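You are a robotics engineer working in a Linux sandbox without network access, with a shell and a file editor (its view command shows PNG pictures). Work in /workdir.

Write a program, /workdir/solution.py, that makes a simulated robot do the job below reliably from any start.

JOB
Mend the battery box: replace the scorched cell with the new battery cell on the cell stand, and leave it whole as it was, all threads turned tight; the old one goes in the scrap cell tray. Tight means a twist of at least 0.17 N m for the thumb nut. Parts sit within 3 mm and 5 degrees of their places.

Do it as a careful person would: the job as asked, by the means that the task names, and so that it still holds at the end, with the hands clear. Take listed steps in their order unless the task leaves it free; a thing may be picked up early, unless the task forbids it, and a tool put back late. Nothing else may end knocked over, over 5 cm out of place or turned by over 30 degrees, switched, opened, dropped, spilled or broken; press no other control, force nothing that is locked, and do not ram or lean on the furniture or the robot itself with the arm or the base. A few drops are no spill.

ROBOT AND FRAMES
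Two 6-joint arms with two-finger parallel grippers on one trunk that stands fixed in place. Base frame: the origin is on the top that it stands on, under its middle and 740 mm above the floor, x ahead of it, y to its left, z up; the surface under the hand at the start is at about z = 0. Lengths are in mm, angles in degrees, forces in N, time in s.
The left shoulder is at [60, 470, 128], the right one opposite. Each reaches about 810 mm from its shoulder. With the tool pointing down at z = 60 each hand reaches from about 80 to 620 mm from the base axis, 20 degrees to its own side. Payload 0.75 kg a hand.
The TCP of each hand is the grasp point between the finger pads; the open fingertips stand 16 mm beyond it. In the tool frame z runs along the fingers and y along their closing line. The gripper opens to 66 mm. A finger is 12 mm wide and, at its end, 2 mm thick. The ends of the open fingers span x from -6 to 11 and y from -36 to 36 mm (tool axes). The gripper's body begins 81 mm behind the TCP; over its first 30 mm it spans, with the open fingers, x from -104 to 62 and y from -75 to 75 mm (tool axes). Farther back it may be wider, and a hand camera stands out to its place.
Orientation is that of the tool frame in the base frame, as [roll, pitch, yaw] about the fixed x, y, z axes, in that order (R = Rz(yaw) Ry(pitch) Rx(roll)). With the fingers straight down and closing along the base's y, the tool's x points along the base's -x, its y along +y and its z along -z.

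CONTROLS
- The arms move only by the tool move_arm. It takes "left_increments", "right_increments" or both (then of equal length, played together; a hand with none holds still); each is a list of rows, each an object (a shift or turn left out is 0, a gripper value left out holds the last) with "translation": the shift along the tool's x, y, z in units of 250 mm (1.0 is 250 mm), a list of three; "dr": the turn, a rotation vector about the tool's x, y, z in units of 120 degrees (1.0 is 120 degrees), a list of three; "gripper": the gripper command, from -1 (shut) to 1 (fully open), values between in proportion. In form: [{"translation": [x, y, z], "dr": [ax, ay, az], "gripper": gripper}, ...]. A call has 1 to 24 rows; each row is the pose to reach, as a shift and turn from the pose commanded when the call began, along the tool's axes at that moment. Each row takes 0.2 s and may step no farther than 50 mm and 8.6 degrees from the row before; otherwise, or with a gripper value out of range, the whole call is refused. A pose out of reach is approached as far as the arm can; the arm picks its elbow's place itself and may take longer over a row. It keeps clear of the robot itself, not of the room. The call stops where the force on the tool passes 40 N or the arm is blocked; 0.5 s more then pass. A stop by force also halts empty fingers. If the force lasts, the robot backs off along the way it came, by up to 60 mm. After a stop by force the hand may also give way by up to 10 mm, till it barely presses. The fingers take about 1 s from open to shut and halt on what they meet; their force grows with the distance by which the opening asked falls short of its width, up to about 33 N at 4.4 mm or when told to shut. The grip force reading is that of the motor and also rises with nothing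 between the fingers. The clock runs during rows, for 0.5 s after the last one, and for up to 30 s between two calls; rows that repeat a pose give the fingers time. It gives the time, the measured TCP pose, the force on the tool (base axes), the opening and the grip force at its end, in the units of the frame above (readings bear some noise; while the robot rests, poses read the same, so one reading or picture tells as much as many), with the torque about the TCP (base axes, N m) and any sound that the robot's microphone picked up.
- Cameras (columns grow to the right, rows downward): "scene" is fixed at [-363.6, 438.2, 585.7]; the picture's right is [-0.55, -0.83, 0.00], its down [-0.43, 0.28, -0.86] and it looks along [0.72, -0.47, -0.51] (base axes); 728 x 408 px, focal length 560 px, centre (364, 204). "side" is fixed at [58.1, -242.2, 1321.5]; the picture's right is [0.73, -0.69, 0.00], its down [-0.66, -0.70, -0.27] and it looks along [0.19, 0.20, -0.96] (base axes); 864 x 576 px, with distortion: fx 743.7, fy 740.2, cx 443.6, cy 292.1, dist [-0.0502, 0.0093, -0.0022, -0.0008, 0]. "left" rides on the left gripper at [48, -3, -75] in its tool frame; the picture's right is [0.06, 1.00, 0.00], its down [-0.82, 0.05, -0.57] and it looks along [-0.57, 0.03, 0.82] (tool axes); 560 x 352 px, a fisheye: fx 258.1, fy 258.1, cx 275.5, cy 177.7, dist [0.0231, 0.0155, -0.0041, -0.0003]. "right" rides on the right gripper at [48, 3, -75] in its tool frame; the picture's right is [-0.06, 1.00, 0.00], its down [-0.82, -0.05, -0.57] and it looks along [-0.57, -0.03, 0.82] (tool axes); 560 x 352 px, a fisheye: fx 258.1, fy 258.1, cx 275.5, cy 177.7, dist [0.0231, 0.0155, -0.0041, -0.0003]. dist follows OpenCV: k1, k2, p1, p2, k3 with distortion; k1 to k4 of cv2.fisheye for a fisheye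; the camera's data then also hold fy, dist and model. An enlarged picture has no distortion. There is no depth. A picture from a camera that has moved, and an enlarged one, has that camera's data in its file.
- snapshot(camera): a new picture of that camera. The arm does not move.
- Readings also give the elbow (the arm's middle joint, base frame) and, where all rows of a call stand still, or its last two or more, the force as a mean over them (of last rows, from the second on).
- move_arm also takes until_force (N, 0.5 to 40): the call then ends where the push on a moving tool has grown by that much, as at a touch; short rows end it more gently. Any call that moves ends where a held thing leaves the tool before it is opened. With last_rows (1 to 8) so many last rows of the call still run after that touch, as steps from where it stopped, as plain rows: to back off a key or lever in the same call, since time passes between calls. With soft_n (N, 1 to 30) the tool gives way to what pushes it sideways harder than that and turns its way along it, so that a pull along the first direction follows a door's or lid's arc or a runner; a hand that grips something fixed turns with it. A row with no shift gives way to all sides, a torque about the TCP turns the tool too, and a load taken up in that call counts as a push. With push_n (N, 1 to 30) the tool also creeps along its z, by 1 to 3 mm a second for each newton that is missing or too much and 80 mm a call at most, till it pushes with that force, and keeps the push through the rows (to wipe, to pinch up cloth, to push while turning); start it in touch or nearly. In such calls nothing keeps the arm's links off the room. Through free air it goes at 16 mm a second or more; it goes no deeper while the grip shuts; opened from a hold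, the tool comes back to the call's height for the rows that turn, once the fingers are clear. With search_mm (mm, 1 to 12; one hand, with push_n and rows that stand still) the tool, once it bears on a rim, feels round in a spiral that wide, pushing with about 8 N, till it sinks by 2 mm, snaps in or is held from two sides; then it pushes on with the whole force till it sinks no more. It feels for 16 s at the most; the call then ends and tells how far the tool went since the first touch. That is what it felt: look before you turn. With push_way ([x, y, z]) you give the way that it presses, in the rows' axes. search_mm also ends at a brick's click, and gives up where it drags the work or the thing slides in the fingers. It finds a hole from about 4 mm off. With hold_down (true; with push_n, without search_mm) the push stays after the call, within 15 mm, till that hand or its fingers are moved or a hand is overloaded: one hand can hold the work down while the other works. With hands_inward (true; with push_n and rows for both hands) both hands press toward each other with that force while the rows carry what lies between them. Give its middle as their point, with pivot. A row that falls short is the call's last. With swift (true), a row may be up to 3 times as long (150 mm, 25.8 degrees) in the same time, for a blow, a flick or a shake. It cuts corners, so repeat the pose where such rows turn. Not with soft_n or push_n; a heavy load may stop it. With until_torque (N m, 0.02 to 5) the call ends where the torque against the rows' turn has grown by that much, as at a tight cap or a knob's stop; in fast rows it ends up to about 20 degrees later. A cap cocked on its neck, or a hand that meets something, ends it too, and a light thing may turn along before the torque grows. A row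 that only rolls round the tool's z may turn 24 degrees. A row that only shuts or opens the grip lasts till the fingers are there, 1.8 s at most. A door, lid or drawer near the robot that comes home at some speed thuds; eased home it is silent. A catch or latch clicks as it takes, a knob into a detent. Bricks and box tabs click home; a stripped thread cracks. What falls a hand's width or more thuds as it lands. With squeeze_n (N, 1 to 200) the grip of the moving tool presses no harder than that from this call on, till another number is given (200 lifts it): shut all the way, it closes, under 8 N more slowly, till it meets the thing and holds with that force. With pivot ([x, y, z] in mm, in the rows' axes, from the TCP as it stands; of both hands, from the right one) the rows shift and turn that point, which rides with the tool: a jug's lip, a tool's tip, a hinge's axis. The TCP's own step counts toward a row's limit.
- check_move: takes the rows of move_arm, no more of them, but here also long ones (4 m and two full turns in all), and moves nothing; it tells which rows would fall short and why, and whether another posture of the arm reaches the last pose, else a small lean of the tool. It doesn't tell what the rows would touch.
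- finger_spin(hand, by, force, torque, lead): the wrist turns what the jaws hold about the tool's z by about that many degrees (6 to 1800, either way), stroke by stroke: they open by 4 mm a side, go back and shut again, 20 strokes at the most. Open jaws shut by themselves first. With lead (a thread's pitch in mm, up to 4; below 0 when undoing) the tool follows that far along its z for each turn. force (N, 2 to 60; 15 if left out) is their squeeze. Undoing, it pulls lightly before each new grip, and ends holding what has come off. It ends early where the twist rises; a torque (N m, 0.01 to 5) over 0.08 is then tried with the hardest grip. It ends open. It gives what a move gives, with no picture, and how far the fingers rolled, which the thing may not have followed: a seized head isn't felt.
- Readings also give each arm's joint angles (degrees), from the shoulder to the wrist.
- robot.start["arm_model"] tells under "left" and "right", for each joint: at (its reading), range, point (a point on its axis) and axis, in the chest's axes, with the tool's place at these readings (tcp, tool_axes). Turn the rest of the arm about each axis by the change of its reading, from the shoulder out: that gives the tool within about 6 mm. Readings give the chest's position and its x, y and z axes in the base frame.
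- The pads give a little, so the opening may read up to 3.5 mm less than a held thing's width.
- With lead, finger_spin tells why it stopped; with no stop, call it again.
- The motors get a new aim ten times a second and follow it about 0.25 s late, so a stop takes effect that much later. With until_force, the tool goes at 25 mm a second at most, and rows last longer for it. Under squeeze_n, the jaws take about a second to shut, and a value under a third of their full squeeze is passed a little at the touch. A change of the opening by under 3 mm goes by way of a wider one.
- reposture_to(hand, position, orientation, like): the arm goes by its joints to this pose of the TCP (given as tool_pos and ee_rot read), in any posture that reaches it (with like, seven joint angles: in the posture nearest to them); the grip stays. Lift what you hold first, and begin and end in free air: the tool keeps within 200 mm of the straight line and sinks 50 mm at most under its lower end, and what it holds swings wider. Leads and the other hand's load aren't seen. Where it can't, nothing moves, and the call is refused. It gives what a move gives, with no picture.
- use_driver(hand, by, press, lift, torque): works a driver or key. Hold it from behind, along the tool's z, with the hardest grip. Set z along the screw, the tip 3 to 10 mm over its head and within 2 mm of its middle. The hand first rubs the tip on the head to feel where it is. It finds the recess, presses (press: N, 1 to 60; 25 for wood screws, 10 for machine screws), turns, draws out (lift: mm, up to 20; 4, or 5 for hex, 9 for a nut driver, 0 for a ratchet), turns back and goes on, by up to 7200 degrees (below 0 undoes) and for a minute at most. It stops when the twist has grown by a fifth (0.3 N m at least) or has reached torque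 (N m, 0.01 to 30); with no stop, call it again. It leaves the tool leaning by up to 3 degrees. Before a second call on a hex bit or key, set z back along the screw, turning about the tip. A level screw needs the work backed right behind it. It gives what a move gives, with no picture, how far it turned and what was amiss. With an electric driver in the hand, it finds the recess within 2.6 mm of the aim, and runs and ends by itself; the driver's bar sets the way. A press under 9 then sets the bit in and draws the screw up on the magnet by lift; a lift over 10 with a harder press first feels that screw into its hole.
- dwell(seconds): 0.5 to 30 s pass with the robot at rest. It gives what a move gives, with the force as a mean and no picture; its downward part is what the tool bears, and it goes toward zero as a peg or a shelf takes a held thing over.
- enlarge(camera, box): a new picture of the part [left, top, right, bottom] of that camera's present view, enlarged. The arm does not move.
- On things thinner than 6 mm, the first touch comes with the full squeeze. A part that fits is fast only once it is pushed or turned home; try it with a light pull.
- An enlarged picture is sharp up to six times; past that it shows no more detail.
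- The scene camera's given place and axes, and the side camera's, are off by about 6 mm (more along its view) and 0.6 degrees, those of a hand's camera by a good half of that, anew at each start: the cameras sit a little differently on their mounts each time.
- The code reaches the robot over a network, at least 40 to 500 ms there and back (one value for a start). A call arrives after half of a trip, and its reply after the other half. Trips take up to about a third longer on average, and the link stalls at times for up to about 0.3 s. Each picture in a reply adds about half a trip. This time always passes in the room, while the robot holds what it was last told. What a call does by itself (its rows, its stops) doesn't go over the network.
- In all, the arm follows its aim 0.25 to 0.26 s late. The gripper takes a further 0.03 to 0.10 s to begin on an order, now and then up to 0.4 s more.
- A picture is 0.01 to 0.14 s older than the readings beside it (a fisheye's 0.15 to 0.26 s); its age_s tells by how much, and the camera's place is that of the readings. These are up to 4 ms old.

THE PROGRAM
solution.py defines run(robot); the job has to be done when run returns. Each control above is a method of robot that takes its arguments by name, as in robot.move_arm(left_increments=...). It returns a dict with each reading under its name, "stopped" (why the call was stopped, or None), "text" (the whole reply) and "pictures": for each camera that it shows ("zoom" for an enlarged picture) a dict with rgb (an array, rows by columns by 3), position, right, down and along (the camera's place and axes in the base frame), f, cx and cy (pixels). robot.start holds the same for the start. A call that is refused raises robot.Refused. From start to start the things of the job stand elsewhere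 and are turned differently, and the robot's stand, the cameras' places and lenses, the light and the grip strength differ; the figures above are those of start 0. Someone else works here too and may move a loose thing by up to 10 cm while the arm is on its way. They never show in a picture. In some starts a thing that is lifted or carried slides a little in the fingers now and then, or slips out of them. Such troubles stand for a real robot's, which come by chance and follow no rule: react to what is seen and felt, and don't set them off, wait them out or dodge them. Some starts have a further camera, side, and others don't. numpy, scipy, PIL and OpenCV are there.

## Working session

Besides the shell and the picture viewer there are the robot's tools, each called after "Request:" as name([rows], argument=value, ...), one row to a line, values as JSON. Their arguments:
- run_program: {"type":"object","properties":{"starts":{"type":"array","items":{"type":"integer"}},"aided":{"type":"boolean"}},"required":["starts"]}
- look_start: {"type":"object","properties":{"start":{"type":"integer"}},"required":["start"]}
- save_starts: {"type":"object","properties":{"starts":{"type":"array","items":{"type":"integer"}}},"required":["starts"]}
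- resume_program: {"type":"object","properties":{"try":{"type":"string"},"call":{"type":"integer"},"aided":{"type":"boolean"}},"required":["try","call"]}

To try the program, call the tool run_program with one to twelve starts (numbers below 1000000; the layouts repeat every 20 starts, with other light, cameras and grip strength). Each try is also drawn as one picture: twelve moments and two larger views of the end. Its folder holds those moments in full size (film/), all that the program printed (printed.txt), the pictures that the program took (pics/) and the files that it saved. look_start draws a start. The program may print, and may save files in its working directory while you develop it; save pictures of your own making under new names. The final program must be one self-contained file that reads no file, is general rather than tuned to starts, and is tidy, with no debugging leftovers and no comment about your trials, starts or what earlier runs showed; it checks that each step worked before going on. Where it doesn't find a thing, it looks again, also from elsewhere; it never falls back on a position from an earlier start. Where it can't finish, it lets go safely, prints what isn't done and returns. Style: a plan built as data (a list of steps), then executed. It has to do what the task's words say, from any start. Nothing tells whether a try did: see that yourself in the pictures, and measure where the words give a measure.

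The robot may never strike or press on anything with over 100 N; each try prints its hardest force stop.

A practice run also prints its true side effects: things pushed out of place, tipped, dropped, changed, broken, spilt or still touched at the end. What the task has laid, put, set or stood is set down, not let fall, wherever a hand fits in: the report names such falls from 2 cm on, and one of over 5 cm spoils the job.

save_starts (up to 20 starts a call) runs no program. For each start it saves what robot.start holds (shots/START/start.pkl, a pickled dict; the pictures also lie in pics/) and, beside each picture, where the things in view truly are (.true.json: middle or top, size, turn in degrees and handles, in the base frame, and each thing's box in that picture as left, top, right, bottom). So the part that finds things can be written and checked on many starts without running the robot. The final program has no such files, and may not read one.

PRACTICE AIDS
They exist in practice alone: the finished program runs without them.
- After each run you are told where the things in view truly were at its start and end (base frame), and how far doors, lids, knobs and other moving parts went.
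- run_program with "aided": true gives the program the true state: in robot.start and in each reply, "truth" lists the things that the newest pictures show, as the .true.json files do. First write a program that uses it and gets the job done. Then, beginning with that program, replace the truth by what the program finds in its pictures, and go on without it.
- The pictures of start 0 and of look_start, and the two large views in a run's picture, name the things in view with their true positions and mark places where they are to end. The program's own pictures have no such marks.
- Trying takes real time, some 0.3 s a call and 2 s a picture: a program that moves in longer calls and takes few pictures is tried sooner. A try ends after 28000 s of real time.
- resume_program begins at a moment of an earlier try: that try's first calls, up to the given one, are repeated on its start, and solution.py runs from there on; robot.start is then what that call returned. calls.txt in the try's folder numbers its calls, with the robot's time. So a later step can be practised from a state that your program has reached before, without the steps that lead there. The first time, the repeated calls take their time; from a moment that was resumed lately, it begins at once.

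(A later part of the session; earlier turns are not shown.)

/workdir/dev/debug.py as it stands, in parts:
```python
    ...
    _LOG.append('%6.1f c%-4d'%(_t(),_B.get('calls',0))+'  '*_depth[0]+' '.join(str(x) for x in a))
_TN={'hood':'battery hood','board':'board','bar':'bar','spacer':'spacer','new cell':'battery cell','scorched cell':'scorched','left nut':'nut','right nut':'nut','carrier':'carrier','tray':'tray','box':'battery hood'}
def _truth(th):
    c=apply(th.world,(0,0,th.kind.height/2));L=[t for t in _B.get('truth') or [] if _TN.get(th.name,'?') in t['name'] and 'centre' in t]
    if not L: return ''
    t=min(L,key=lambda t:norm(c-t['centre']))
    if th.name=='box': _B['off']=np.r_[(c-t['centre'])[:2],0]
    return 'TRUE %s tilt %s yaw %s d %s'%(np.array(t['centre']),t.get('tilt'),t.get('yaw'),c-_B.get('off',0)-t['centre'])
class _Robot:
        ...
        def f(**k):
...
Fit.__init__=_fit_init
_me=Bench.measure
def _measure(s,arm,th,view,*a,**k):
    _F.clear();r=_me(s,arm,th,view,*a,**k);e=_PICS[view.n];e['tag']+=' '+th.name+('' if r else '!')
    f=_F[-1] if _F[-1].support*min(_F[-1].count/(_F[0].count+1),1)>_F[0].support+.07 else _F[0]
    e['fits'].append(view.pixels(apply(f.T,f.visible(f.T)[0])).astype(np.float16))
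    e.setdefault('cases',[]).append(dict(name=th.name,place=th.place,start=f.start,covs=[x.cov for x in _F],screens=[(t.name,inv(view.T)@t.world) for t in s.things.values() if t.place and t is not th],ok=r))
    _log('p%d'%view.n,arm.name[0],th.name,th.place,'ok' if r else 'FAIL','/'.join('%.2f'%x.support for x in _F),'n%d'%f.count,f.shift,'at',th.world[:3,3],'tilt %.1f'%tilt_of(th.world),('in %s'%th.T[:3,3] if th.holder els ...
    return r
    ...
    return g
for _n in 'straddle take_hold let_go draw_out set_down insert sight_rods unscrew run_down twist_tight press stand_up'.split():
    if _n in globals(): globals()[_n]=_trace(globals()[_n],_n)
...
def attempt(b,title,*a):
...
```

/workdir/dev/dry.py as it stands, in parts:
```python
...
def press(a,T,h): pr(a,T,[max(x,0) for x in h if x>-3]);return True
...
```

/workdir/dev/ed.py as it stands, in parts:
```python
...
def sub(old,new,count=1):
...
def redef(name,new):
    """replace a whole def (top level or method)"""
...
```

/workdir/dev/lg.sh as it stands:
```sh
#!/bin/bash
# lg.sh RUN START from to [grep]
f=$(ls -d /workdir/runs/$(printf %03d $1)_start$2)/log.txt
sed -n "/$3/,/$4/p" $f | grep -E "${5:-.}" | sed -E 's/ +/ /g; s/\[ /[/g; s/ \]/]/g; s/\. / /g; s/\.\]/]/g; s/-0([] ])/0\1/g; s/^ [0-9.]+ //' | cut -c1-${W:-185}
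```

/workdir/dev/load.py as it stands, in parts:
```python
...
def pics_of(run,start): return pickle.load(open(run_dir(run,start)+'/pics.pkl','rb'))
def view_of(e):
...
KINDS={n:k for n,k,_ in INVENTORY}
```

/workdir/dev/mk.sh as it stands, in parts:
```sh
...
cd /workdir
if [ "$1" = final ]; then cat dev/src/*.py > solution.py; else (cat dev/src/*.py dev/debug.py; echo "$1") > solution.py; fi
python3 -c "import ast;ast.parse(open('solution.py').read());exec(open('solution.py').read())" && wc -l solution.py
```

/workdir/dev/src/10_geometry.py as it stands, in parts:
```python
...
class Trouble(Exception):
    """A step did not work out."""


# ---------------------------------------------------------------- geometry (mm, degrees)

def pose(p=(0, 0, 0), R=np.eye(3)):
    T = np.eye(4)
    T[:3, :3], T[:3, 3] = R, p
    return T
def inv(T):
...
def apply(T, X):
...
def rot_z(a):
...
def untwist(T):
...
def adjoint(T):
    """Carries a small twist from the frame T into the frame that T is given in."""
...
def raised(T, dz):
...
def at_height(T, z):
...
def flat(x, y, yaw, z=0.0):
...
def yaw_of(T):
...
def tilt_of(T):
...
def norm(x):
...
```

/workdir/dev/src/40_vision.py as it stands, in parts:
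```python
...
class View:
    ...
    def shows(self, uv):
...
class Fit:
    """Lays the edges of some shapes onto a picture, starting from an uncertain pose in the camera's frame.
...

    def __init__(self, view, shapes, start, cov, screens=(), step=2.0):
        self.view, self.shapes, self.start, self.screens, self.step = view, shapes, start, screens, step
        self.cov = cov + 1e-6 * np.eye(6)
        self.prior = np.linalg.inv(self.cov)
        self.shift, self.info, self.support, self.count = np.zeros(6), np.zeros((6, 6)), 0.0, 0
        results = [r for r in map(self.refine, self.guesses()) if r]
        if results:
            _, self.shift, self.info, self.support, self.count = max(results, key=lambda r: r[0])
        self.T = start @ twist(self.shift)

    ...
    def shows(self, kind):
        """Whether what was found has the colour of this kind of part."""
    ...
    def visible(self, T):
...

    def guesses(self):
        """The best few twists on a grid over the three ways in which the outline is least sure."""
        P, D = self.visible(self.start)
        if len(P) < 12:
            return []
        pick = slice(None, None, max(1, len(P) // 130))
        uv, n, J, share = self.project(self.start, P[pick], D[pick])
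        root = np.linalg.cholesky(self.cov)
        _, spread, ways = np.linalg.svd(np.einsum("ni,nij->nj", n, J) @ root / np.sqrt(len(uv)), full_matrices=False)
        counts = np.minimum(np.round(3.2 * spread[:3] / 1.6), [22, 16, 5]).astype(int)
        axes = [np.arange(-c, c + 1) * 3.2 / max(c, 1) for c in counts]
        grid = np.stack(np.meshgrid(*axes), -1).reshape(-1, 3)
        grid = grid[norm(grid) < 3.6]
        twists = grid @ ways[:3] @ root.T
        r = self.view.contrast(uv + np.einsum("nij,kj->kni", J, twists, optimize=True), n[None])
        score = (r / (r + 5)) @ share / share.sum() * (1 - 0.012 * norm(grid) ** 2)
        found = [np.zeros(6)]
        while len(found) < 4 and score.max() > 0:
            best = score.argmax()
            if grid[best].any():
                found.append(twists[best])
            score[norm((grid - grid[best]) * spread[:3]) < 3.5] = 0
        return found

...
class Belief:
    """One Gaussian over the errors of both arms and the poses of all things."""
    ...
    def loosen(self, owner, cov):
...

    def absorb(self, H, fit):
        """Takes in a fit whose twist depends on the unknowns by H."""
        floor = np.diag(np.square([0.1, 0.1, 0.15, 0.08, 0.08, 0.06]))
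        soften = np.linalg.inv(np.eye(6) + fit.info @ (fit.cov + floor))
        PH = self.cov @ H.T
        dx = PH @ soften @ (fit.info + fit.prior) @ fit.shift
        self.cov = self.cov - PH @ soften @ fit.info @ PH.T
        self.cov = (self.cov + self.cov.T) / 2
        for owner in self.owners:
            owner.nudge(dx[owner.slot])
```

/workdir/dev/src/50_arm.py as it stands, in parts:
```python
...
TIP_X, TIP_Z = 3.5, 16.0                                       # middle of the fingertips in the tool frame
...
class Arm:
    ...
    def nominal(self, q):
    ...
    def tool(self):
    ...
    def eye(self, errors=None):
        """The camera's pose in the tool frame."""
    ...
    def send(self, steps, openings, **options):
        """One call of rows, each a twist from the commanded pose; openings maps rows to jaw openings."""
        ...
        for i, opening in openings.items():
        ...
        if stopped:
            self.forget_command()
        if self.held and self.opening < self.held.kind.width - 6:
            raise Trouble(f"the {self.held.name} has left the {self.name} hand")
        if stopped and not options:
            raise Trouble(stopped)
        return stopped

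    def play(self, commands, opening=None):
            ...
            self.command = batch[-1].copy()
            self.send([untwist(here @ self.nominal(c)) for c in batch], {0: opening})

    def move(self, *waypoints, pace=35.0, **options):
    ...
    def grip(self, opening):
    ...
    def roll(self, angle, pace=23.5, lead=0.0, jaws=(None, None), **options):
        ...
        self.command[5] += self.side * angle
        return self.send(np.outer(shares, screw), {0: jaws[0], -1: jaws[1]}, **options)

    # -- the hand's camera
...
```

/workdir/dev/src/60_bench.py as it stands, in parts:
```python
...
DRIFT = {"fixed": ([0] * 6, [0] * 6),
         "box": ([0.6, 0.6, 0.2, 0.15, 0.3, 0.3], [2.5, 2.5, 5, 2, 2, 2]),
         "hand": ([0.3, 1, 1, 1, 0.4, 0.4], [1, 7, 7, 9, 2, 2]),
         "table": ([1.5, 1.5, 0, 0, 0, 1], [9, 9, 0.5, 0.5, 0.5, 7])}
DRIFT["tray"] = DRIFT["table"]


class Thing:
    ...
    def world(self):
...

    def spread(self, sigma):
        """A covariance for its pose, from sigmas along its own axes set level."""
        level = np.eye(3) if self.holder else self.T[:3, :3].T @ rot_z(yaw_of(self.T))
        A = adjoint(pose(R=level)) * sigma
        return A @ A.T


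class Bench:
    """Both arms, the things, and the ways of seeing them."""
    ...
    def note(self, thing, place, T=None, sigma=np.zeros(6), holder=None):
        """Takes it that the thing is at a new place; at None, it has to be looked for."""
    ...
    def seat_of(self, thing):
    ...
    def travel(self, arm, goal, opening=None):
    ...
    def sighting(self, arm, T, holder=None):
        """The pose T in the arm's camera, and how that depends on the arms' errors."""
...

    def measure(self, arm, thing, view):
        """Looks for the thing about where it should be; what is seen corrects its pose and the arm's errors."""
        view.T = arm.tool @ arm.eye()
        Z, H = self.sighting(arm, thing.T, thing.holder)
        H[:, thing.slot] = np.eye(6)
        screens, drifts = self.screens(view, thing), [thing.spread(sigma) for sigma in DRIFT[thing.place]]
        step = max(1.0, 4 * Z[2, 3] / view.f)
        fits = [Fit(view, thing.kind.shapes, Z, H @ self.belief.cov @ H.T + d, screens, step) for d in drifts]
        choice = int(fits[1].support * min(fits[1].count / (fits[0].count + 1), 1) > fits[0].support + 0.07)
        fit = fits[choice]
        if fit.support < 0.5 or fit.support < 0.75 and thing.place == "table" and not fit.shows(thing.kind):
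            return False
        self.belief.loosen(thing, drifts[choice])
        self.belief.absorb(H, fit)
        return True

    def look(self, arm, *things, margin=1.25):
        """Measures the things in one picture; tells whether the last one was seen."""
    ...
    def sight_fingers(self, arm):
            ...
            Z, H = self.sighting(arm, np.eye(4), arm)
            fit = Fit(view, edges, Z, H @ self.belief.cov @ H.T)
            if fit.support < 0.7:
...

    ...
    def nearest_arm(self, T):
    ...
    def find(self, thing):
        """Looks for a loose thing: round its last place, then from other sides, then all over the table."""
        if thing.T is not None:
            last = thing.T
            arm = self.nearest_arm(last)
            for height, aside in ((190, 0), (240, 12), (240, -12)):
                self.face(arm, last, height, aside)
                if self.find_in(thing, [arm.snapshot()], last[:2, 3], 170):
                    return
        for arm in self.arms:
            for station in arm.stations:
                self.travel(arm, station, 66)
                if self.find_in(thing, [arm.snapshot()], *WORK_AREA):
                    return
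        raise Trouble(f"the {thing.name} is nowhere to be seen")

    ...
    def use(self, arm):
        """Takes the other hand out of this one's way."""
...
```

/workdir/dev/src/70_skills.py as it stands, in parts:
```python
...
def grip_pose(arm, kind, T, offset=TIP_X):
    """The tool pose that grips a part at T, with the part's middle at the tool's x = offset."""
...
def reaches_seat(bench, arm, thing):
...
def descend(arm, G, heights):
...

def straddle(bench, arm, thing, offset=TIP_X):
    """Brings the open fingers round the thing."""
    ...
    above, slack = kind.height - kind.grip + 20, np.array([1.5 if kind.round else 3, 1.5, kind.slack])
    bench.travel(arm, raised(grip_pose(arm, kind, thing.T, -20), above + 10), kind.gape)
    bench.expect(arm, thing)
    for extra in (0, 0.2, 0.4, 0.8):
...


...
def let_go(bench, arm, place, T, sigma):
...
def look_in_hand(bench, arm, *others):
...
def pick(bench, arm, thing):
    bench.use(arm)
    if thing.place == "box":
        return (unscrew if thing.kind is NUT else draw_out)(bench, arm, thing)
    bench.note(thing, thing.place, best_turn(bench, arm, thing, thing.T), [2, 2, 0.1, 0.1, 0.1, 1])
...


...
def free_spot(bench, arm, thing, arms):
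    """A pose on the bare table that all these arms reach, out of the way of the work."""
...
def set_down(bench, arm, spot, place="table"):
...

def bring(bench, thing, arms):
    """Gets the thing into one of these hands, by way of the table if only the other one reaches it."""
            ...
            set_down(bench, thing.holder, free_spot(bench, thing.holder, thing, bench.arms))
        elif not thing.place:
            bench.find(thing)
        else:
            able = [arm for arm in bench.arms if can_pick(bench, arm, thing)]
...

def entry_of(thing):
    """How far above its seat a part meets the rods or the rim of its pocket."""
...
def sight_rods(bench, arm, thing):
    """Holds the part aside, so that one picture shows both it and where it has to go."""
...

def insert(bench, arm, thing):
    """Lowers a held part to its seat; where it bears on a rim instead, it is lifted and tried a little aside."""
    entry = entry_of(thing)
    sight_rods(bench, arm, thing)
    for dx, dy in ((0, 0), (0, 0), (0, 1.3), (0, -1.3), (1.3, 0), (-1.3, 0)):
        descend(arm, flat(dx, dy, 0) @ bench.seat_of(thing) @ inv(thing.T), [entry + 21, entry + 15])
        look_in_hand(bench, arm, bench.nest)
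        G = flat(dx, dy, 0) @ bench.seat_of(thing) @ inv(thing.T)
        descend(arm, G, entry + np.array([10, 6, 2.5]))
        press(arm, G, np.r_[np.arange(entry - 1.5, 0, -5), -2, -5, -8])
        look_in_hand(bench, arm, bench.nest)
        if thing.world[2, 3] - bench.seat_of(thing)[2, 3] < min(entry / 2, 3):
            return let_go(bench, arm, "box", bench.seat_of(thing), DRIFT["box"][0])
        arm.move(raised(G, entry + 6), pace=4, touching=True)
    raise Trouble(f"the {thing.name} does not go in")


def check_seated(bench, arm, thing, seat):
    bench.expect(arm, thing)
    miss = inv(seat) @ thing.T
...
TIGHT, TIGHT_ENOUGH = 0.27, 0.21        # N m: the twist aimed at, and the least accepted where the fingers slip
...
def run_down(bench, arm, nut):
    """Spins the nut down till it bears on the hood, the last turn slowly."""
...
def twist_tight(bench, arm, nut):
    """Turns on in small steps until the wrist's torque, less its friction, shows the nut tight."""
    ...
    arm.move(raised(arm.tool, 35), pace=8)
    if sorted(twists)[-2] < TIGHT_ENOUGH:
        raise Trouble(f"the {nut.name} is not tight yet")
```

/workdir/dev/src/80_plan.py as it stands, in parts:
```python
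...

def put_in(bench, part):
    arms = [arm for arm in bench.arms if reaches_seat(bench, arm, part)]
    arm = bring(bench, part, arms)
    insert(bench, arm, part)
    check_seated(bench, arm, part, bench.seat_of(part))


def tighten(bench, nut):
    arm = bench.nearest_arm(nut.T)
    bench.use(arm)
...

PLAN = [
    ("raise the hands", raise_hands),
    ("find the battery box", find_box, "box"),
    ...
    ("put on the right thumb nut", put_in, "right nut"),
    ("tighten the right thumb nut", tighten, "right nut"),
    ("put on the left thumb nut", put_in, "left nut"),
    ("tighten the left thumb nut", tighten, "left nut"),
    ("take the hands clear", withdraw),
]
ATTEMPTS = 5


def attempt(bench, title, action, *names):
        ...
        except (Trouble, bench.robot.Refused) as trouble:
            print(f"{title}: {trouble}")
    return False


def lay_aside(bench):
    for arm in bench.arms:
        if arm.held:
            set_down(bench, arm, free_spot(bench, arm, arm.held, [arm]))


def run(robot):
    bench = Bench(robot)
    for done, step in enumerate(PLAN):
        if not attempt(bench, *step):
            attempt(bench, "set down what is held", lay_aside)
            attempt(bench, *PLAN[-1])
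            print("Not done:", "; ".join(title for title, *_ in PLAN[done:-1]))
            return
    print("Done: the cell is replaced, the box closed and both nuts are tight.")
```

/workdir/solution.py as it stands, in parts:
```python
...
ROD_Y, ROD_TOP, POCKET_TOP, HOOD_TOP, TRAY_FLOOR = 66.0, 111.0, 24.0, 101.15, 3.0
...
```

```bash
cd /workdir/dev && for s in 7 9 14; do echo "- $s"; W=230 ./lg.sh 20 $s 'take off the left' 'put back the spacer' 'hand (ok|FAIL)' | sed -E 's/^[0-9.]+ //; s/ n[0-9]+ \[[^]]*\] at \[[^]]*\]//; s/ hand ok//; s/yaw [-0-9.]* //' | head -22 | awk '{$2="";$3="";print}' | cut -c1-110; done
```

```text
- 7
c157   left nut 0.77/0.77 tilt 0.2 in [0.1 -0.1 21.4] TRUE [161 -24 139] tilt 0 d [-0.5 -0.7 -0.7]
c160   left nut 0.74/0.74 tilt 0.8 in [0.2 -0.1 21.2] TRUE [202 -258 40] tilt 1 d [-0.1 -2.2 -2.8]
c221   right nut 0.75/0.75 tilt 0.2 in [0.2 -0.1 21.8] TRUE [160 -156 140] tilt 0 d [1.1 0.5 -0.9]
c225   right nut 0.75/0.75 tilt 0.3 in [0.3 -0.1 21.7] TRUE [43 -243 38] tilt 0 d [0.6 0.4 -0.5]
c259   hood 0.98/0.98 tilt 0.2 in [5.1 0 75] TRUE [160 -92 163] tilt 0 d [0.6 -0.5 -1.2]
c262   hood 0.95/0.95 tilt 1.4 in [5.2 0 78.4] TRUE [-54 -259 64] tilt 1 d [0.1 0.4 -0.3]
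c298   board 0.70/0.69 tilt 0.4 in [5.3 0 20.3] TRUE [160 -92 131] tilt 0 d [0.2 0.1 -1.1]
c301   board 0.79/0.79 tilt 2.0 in [5.3 0 20.5] TRUE [269 -445 31] tilt 2 d [0.2 -2 -0.5]
c337   bar 0.93/0.90 tilt 1.7 in [3.7 -0.1 18.2] TRUE [159 -92 130] tilt 0 d [0.2 -1.3 -2.4]
c342   bar 0.98/0.97 tilt 3.0 in [2.7 0.1 16.8] TRUE [-123 -151 32] tilt 3 d [-1.7 0 0.4]
c381   spacer 0.91/0.91 tilt 0.4 in [3 0 19.5] TRUE [159 -91 132] tilt 0 d [-0.3 -0.3 0]
c385   spacer 0.99/0.99 tilt 2.2 in [3.1 0 22] TRUE [261 -573 26] tilt 2 d [0.3 -2.4 0.3]
c426   scorched cell 0.66/0.61 tilt 1.0 in [3.5 -0.6 70.4] TRUE [161 -115 151] tilt 1 d [0.1 -1 5.1]
c429   scorched cell 0.68/0.75 tilt 0.6 in [2.8 -0.6 73.4] TRUE [110 70 55] tilt 0 d [0 -1.1 2.9]
c470   scorched cell 0.51/0.52 tilt 3.0 in [0.1 0.4 68.2] TRUE [113 70 43] tilt 0 d [-0.9 1.3 8.4]
c477   scorched cell hand FAIL 0.48/0.49 tilt 0.7 in [0.1 0.4 68.2] TRUE [141 240 58] tilt 4 d [-1.7 0.7 8.4]
c479   scorched cell 0.49/0.76 tilt 0.9 in [-2.6 0.3 78.2] TRUE [141 241 57] tilt 4 d [-1.1 -2 -1.3]
c523   new cell 0.71/0.73 tilt 0.4 in [3.2 0.4 66.2] TRUE [55 -132 54] tilt 0 d [0.1 -1.4 0.1]
c526   new cell 0.70/0.70 tilt 0.4 in [3.3 0.4 65.9] TRUE [158 -113 161] tilt 1 d [0.9 -1.5 0.6]
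c533   new cell 0.82/0.79 tilt 1.2 in [3.7 0.3 67] TRUE [159 -114 70] tilt 1 d [0 -0.5 0.4]
c542   new cell 0.79/0.79 tilt 0.4 in [4.2 0.3 67.3] TRUE [160 -113 44] tilt 0 d [-0.2 -0.6 0.6]
c571   new cell 0.74/0.75 tilt 0.8 in [3 -0.3 67.7] TRUE [159 -116 157] tilt 0 d [-0.1 -0.8 1.8]
- 9
c158   left nut 0.74/0.74 tilt 0.3 in [-0.7 -0.1 20.9] TRUE [210 -21 145] tilt 1 d [-0.1 -0.5 -4.1]
c162   left nut 0.75/0.74 tilt 0.3 in [-0.6 -0.1 20.8] TRUE [107 -187 35] tilt 1 d [-0.4 0.5 -0.2]
c221   right nut 0.74/0.74 tilt 0.6 in [0.7 0 22.4] TRUE [211 -156 140] tilt 1 d [-0.5 -0.2 0.1]
c224   right nut 0.74/0.74 tilt 0.5 in [0.7 0 22.4] TRUE [129 -246 37] tilt 0 d [-1 0.6 0.3]
c256   hood 0.96/0.96 tilt 0.4 in [1.6 0.1 77.9] TRUE [211 -92 164] tilt 0 d [-0.3 0.2 -1.8]
c259   hood 1.00/1.00 tilt 1.1 in [1.9 0.1 77.9] TRUE [248 -315 70] tilt 1 d [-1.3 1.5 0.1]
c294   board 0.71/0.72 tilt 0.6 in [3 -0.1 20.8] TRUE [210 -92 131] tilt 0 d [-0.1 0 -0.8]
c297   board 0.70/0.69 tilt 0.3 in [3 -0.1 20.8] TRUE [49 -225 33] tilt 0 d [-0.7 0.8 1]
c332   bar 0.88/0.93 tilt 0.1 in [4.1 0 16.9] TRUE [209 -91 129] tilt 0 d [0.4 0.4 -0.7]
c335   bar 0.93/0.94 tilt 1.5 in [3.4 -0.3 17.9] TRUE [-9 -237 32] tilt 1 d [-0.8 3 -0.4]
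c373   spacer 0.86/0.86 tilt 0.2 in [3.3 0 20.1] TRUE [210 -92 132] tilt 0 d [-0.1 0 0.4]
c376   spacer 0.92/0.92 tilt 1.3 in [3.2 0 20.1] TRUE [-77 -275 33] tilt 1 d [-1.4 1.8 1.3]
c414   scorched cell 0.84/0.85 tilt 1.0 in [3.2 0.8 65.8] TRUE [210 -115 158] tilt 1 d [-0.3 -1 1.4]
c417   scorched cell 0.83/0.83 tilt 0.2 in [3 0.8 66.6] TRUE [119 -85 61] tilt 0 d [0 0.5 0.7]
c451   scorched cell 0.83/0.83 tilt 0.7 in [2.2 -1.1 67.6] TRUE [118 -84 51] tilt 1 d [-1.9 3.9 0.3]
c458   scorched cell 0.77/0.76 tilt 0.7 in [2.2 -1 67.8] TRUE [190 239 64] tilt 1 d [7.1 1.8 1.7]
c489   new cell 0.78/0.78 tilt 0.4 in [2.6 -0.1 66.8] TRUE [334 -55 50] tilt 1 d [-0.5 -2.2 -0.2]
c492   new cell 0.71/0.71 tilt 0.8 in [3 0 67.4] TRUE [210 -113 161] tilt 1 d [-0.7 -1 2.8]
c499   new cell 0.73/0.83 tilt 0.9 in [2.8 -0.1 70.3] TRUE [210 -111 67] tilt 1 d [0.3 -0.7 0.5]
c508   new cell 0.79/0.79 tilt 0.6 in [3.4 0 70.6] TRUE [210 -137 44] tilt 0 d [-0.1 23.8 0.7]
- 14
c154   left nut 0.74/0.74 tilt 0.4 in [-0.3 0 22.1] TRUE [161 27 141] tilt 0 d [-0.5 -0.3 -0.2]
c157   left nut 0.78/0.78 tilt 0.3 in [-0.2 0.1 21.8] TRUE [187 154 39] tilt 0 d [-1.4 0 -0.2]
c214   right nut 0.74/0.75 tilt 0.4 in [0.2 -0.1 22.5] TRUE [160 -107 140] tilt 0 d [0.8 0.1 -0.1]
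c218   right nut 0.81/0.81 tilt 0.6 in [0.3 -0.1 22.4] TRUE [164 -203 40] tilt 1 d [2.2 1.3 0.3]
```

```bash
cd /workdir/dev && cat > /tmp/e.py <<'EOF'
from ed import *
# depth floor
sub('''    def absorb(self, H, fit):
        """Takes in a fit whose twist depends on the unknowns by H."""
        floor = np.diag(np.square([0.1, 0.1, 0.15, 0.08, 0.08, 0.06]))
''','''    def absorb(self, H, fit, size_doubt=0.0):
        """Takes in a fit whose twist depends on the unknowns by H; its distance is as doubtful as its size."""
        floor = np.diag(np.square([0.1, 0.1, 0.15, 0.08, 0.08, 0.06]))
        floor[:3, :3] += size_doubt ** 2 * np.outer(fit.ray, fit.ray)
''')
sub('''        results = [r for r in map(self.refine, self.guesses()) if r]
        if results:
''','''        P, D = self.visible(start)
        results = [r for r in map(self.refine, self.guesses(P, D)) if r] if len(P) >= 12 else []
        if results:
            self.ray = P.mean(0) - inv(start)[:3, 3]
''')
sub('''    def guesses(self):
        """The best few twists on a grid over the three ways in which the outline is least sure."""
        P, D = self.visible(self.start)
        if len(P) < 12:
            return []
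''','''    def guesses(self, P, D):
        """The best few twists on a grid over the three ways in which the outline is least sure."""
''')
sub('''         "hand": ([0.3, 1, 1, 1, 0.4, 0.4], [1, 7, 7, 9, 2, 2]),''','''         "hand": ([0.2, 0.7, 0.8, 1, 0.4, 0.4], [0.3, 3, 7, 7, 1, 1]),''')
redef('spread','''
    def spread(self, sigma):
        """A covariance for its pose, from sigmas about its grip if it is held, else along its axes set level."""
        frame = pose((0, 0, self.kind.grip)) if self.holder else pose(R=self.T[:3, :3].T @ rot_z(yaw_of(self.T)))
        A = adjoint(frame) * sigma
        return A @ A.T
''')
redef('measure','''
    def measure(self, arm, thing, view):
        """Looks for the thing about where it should be; what is seen corrects its pose and the arm's errors."""
        view.T = arm.tool @ arm.eye()
        Z, H = self.sighting(arm, thing.T, thing.holder)
        H[:, thing.slot] = np.eye(6)
        screens, drifts = self.screens(view, thing), [thing.spread(sigma) for sigma in DRIFT[thing.place]]
        near, far = (Fit(view, thing.kind.shapes, Z, H @ self.belief.cov @ H.T + d, screens) for d in drifts)
        sunk = thing.place == "box" and thing.T[2, 3] + far.shift[2] < min(thing.seat[2, 3], HOOD_TOP) - 1.5
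        shifted = not sunk and min(far.support * min(far.count / (near.count + 1), 1), 0.88) > near.support + 0.07
        fit = far if shifted else near
        if fit.support < 0.5 or fit.support < 0.75 and thing.place == "table" and not fit.shows(thing.kind):
            return False
        self.belief.loosen(thing, drifts[fit is far])
        self.belief.absorb(H, fit, EDGE_DOUBT / thing.kind.half[0])
        return True
''')
sub('''DRIFT["tray"] = DRIFT["table"]
''','''DRIFT["tray"] = DRIFT["table"]
EDGE_DOUBT = 0.12       # how far light and blur shift a part's outline
''')
sub('''    def __init__(self, view, shapes, start, cov, screens=(), step=2.0):
        self.view, self.shapes, self.start, self.screens, self.step = view, shapes, start, screens, step
''','''    def __init__(self, view, shapes, start, cov, screens=(), step=None):
        self.view, self.shapes, self.start, self.screens = view, shapes, start, screens
        self.step = step or max(1.0, 4 * start[2, 3] / view.f)
''')
sub('fit = Fit(view, edges, Z, H @ self.belief.cov @ H.T)','fit = Fit(view, edges, Z, H @ self.belief.cov @ H.T, step=2)')
# stops and losses
sub('''        if self.held and self.opening < self.held.kind.width - 6:
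            raise Trouble(f"the {self.held.name} has left the {self.name} hand")
        if stopped and not options:
            raise Trouble(stopped)
        return stopped
''','''        if self.held and self.opening < self.held.kind.width - 6:
            raise Slip(self.held)
        return stopped or ""
''')
sub('''            self.send([untwist(here @ self.nominal(c)) for c in batch], {0: opening})
''','''            stopped = self.send([untwist(here @ self.nominal(c)) for c in batch], {0: opening})
            if stopped:
                raise Trouble(stopped)
''')
sub('''        return self.send(np.outer(shares, screw), {0: jaws[0], -1: jaws[1]}, **options)
''','''        stopped = self.send(np.outer(shares, screw), {0: jaws[0], -1: jaws[1]}, **options)
        if stopped and "torque" not in stopped and "left the tool" not in stopped:
            raise Trouble(stopped)
        return "torque" in stopped
''')
sub('''    """A step did not work out."""
''','''    """A step did not work out."""


class Slip(Trouble):
    def __init__(self, thing):
        super().__init__(f"the {thing.name} has slipped out of the fingers")
        self.thing = thing
''')
sub('''            print(f"{title}: {trouble}")
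''','''            print(f"{title}: {trouble}")
            if isinstance(trouble, Slip):
                bench.note(trouble.thing, None)
''')
sub('''        """Looks for a loose thing: round its last place, then from other sides, then all over the table."""
        if thing.T is not None:
            last = thing.T
            arm = self.nearest_arm(last)
''','''        """Looks for a loose thing: round its last place, then from other sides, then all over the table."""
        if thing.T is not None:
            last = thing.T
            arm = self.nearest_arm(last)
            self.use(arm)
''')
sub('''        for arm in self.arms:
            for station in arm.stations:
                self.travel(arm, station, 66)
''','''        for arm in self.arms:
            self.use(arm)
            for station in arm.stations:
                self.travel(arm, station, 66)
''')
# skills
sub('''def straddle(bench, arm, thing, offset=TIP_X):''','''def hover(bench, arm, thing):
    """Brings the open hand over the thing, so that its camera has it in plain view."""
    kind = thing.kind
    bench.use(arm)
    bench.travel(arm, raised(grip_pose(arm, kind, thing.T, -20), kind.height - kind.grip + 30), kind.gape)


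def straddle(bench, arm, thing, offset=TIP_X):''')
sub('''    bench.travel(arm, raised(grip_pose(arm, kind, thing.T, -20), above + 10), kind.gape)
''','''    hover(bench, arm, thing)
''')
sub('''    bench.use(arm)
    if thing.place == "box":
        return (unscrew''','''    if thing.place == "box":
        return (unscrew''')
sub('''        elif not thing.place:
            bench.find(thing)
''','''        elif not thing.place:
            recover(bench, thing)
''')
sub('''def bring(bench, thing, arms):''','''def recover(bench, thing):
    """Finds a lost thing again; one lost over its seat may have dropped back into it."""
    last = thing.T
    if thing.seat is not None and norm(last[:2, 3] - bench.seat_of(thing)[:2, 3]) < 10:
        bench.note(thing, "box", bench.seat_of(thing), DRIFT["box"][0])
        if sits(bench, thing):
            return
        bench.note(thing, None, last)
    bench.find(thing)


def bring(bench, thing, arms):''')
redef('insert','''
def insert(bench, arm, thing):
    """Lowers a held part to its seat; where it catches on the way, it is eased off and tried a little aside."""
    gap = entry = entry_of(thing)
    sight_rods(bench, arm, thing)
    descend(arm, bench.seat_of(thing) @ inv(thing.T), [entry + 21, entry + 15])
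    look_in_hand(bench, arm, bench.nest)
    for aside in np.array([(0, 0), (0, 0), (0, -1), (0, 1), (-1, 0), (1, 0), (0, 0)]):
        G = flat(*aside * (1.3 if gap > entry - 3 else 0.8), 0) @ bench.seat_of(thing) @ inv(thing.T)
        if norm(G[:2, 3] - arm.tool[:2, 3]) > 6:
            break
        descend(arm, G, gap + np.array([9, 5.5, 2.5]))
        press(arm, G, np.r_[np.arange(gap - 1.5, 0, -5), -2, -5, -8])
        look_in_hand(bench, arm, bench.nest)
        gap = thing.world[2, 3] - bench.seat_of(thing)[2, 3]
        if gap < min(0.62 * entry, 5):
            return let_go(bench, arm, "box", bench.seat_of(thing), DRIFT["box"][0])
    raise Trouble(f"the {thing.name} does not go in")
''')
redef('check_seated','''
def sits(bench, thing, height=None):
    """Whether a part of the box is seen in its place."""
    seat = bench.seat_of(thing) if height is None else at_height(bench.seat_of(thing), height)
    arm = min(bench.arms, key=lambda a: (not reaches_seat(bench, a, thing), norm(a.tool[:3, 3] - seat[:3, 3])))
    hover(bench, arm, thing)
    if not bench.look(arm, bench.nest, thing):
        return False
    miss = inv(seat) @ thing.T
    return norm(miss[:2, 3]) < 3 and miss[2, 3] < 3.5 and tilt_of(miss) < 5
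''')
redef('put_in','''
def put_in(bench, part):
    if not part.place:
        recover(bench, part)
    if part.place != "box" or not sits(bench, part):
        insert(bench, bring(bench, part, [arm for arm in bench.arms if reaches_seat(bench, arm, part)]), part)
        if not sits(bench, part):
            raise Trouble(f"the {part.name} does not sit in its place")
''')
redef('tighten','''
def screw_down(bench, nut):
    run_down(bench, bench.nearest_arm(nut.T), nut)


def tighten(bench, nut):
    arm = bench.nearest_arm(nut.T)
    if not twist_tight(bench, arm, nut):
        run_down(bench, arm, nut)
        raise Trouble(f"the {nut.name} is not tight yet")
    if not sits(bench, nut, HOOD_TOP):
        raise Trouble(f"the {nut.name} does not sit on the hood")
''')
sub('''    if sorted(twists)[-2] < TIGHT_ENOUGH:
        raise Trouble(f"the {nut.name} is not tight yet")
''','''    return sorted(twists)[-2] >= TIGHT_ENOUGH
''')
sub('''    ("tighten the right thumb nut", tighten, "right nut"),
    ("put on the left thumb nut", put_in, "left nut"),
''','''    ("screw down the right thumb nut", screw_down, "right nut"),
    ("put on the left thumb nut", put_in, "left nut"),
    ("screw down the left thumb nut", screw_down, "left nut"),
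''')
sub('''    ("take the hands clear", withdraw),
''','''    ("tighten the right thumb nut", tighten, "right nut"),
    ("take the hands clear", withdraw),
''')
sub('''def lay_aside(bench):
    for arm in bench.arms:
        if arm.held:
            set_down(bench, arm, free_spot(bench, arm, arm.held, [arm]))


''','')
sub('''PLAN = [
''','''def lay_aside(bench):
    for arm in bench.arms:
        if arm.held:
            set_down(bench, arm, free_spot(bench, arm, arm.held, [arm]))


def open_hands(bench):
    for arm in bench.arms:
        if arm.held:
            bench.note(arm.held, None)
        arm.grip(arm.opening + 12)


PLAN = [
''')
sub('''ATTEMPTS = 5
''','''RETREAT = [("set down what is held", lay_aside), ("open the hands", open_hands), ("take the hands clear", withdraw)]
ATTEMPTS = 6
''')
sub('''            attempt(bench, "set down what is held", lay_aside)
            attempt(bench, *PLAN[-1])
''','''            for last_step in RETREAT:
                attempt(bench, *last_step)
''')
EOF
PYTHONPATH=. python3 /tmp/e.py; python3 - <<'EOF'
s=open('debug.py').read()
s=s.replace("_F.clear();r=_me(","_F.clear();_B['fit']=None;r=_me(")
import re
s=re.sub(r"    f=_F\[-1\] if .*\n","    f=_B['fit'] or max(_F,key=lambda f:f.support)\n",s)
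s=s.replace("_me=Bench.measure","_ab=Belief.absorb\ndef _absorb(s,H,fit,*a): _B['fit']=fit;_ab(s,H,fit,*a)\nBelief.absorb=_absorb\n_me=Bench.measure")
s=s.replace("twist_tight press stand_up","twist_tight press stand_up sits recover")
s=s.replace("""_TN={'hood'""","""_TN={'hood'""")
s=s.replace("c=apply(th.world,(0,0,th.kind.height/2));","c=apply(th.world,(0,0,th.kind.height/2+4*(th.name=='carrier')));")
open('debug.py','w').write(s)
EOF
python3 dry.py 2,7; cat > replay.py <<'EOF'
# replay.py RUN starts [name]: refit logged hand cases with the present drift
from load import *
import sys
for st in sys.argv[2].split(','):
    P=pics_of(sys.argv[1],st)
    for i,e in enumerate(P):
        for c in e.get('cases',[]):
            if c['place']!='hand' or (len(sys.argv)>3 and sys.argv[3] not in c['name']): continue
            v=view_of(e);K=KINDS[c['name']];sc=[(KINDS[n].shapes,S) for n,S in c['screens']];A=adjoint(pose((0,0,K.grip)))
            F=[Fit(v,K.shapes,c['start'],np.eye(6)*.3+(A*s)@(A*s).T,sc) for s in DRIFT['hand']]
            if F[1].support>F[0].support+.04 or F[0].support<.66: print(st,i,c['name'],*['%.2f %s'%(f.support,f.shift.round(1)) for f in F])
EOF
python3 replay.py 20 7,9,12 | head -40
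```

```text
2 True t 1291 831 111 top 0
  high spacer 194 [160. -87.] [ 258. -577.]
  high spacer 194 [ 258. -577.] [ 111. -121.]
7 True t 1294 837 111 top 0
7 76 scorched cell 0.60 [ 0.6 -0.5 -3.1  0.3 -0.2  0. ] 0.88 [ 0.6  0.6 -7.9  0.6 -0.4  0. ]
7 77 scorched cell 0.72 [-0.   0.8 -4.3  0.3  0.1 -0. ] 0.84 [-0.   1.  -5.3  0.1  0.1  0. ]
7 82 scorched cell 0.51 [ 0.6 -1.6 -1.7 -3.  -0.3  0. ] 0.58 [ 0.6 -2.5 -4.9 -3.7 -0.3 -0. ]
7 84 scorched cell 0.46 [ 0.1 -0.6 -0.9 -0.3  0.1 -0. ] 0.51 [ 0.1 -0.5 -3.2  0.5  0.1 -0. ]
7 85 scorched cell 0.52 [ 0.3  0.1 -0.4  0.1 -0.1  0. ] 0.83 [ 0.4  1.8 -9.5  3.5 -0.4  0. ]
12 98 new cell 0.34 [-0.3  0.9 -0.4  0.1 -0.3  0. ] 0.44 [-0.1  0.7 -9.1 -0.3 -0.7 -0. ]
12 99 new cell 0.30 [-0.3  0.8 -0.1  0.1 -0.4  0. ] 0.34 [-0.1  1.3 -6.7  0.6 -0.8 -0. ]
12 100 new cell 0.14 [-0.1  2.   0.   1.5 -0.   0. ] 0.26 [ 0.8 -0.1  6.6  5.6  1.8 -0. ]
12 101 new cell 0.18 [-0.4  1.6  0.1  1.3 -0.  -0. ] 0.25 [ 0.6 -0.1  5.   2.5  1.9  0. ]
12 102 new cell 0.16 [ 0.8 -0.5  0.3  0.6  0.5 -0. ] 0.52 [  1.   -4.5 -10.8 -11.    1.3  -0. ]
```

```bash
cd /workdir && wc -l dev/src/*.py && cat dev/mk.sh
```

```text
  107 dev/src/10_geometry.py
   90 dev/src/20_shapes.py
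   77 dev/src/30_parts.py
  245 dev/src/40_vision.py
  249 dev/src/50_arm.py
   88 dev/src/55_relief.py
  195 dev/src/60_bench.py
  310 dev/src/70_skills.py
  213 dev/src/80_plan.py
 1574 total
#!/bin/bash
# mk.sh [extra python line]  -> debug build ; mk.sh final -> clean build
cd /workdir
if [ "$1" = final ]; then cat dev/src/*.py > solution.py; else (cat dev/src/*.py dev/debug.py; echo "$1") > solution.py; fi
python3 -c "import ast;ast.parse(open('solution.py').read());exec(open('solution.py').read())" && wc -l solution.py
```

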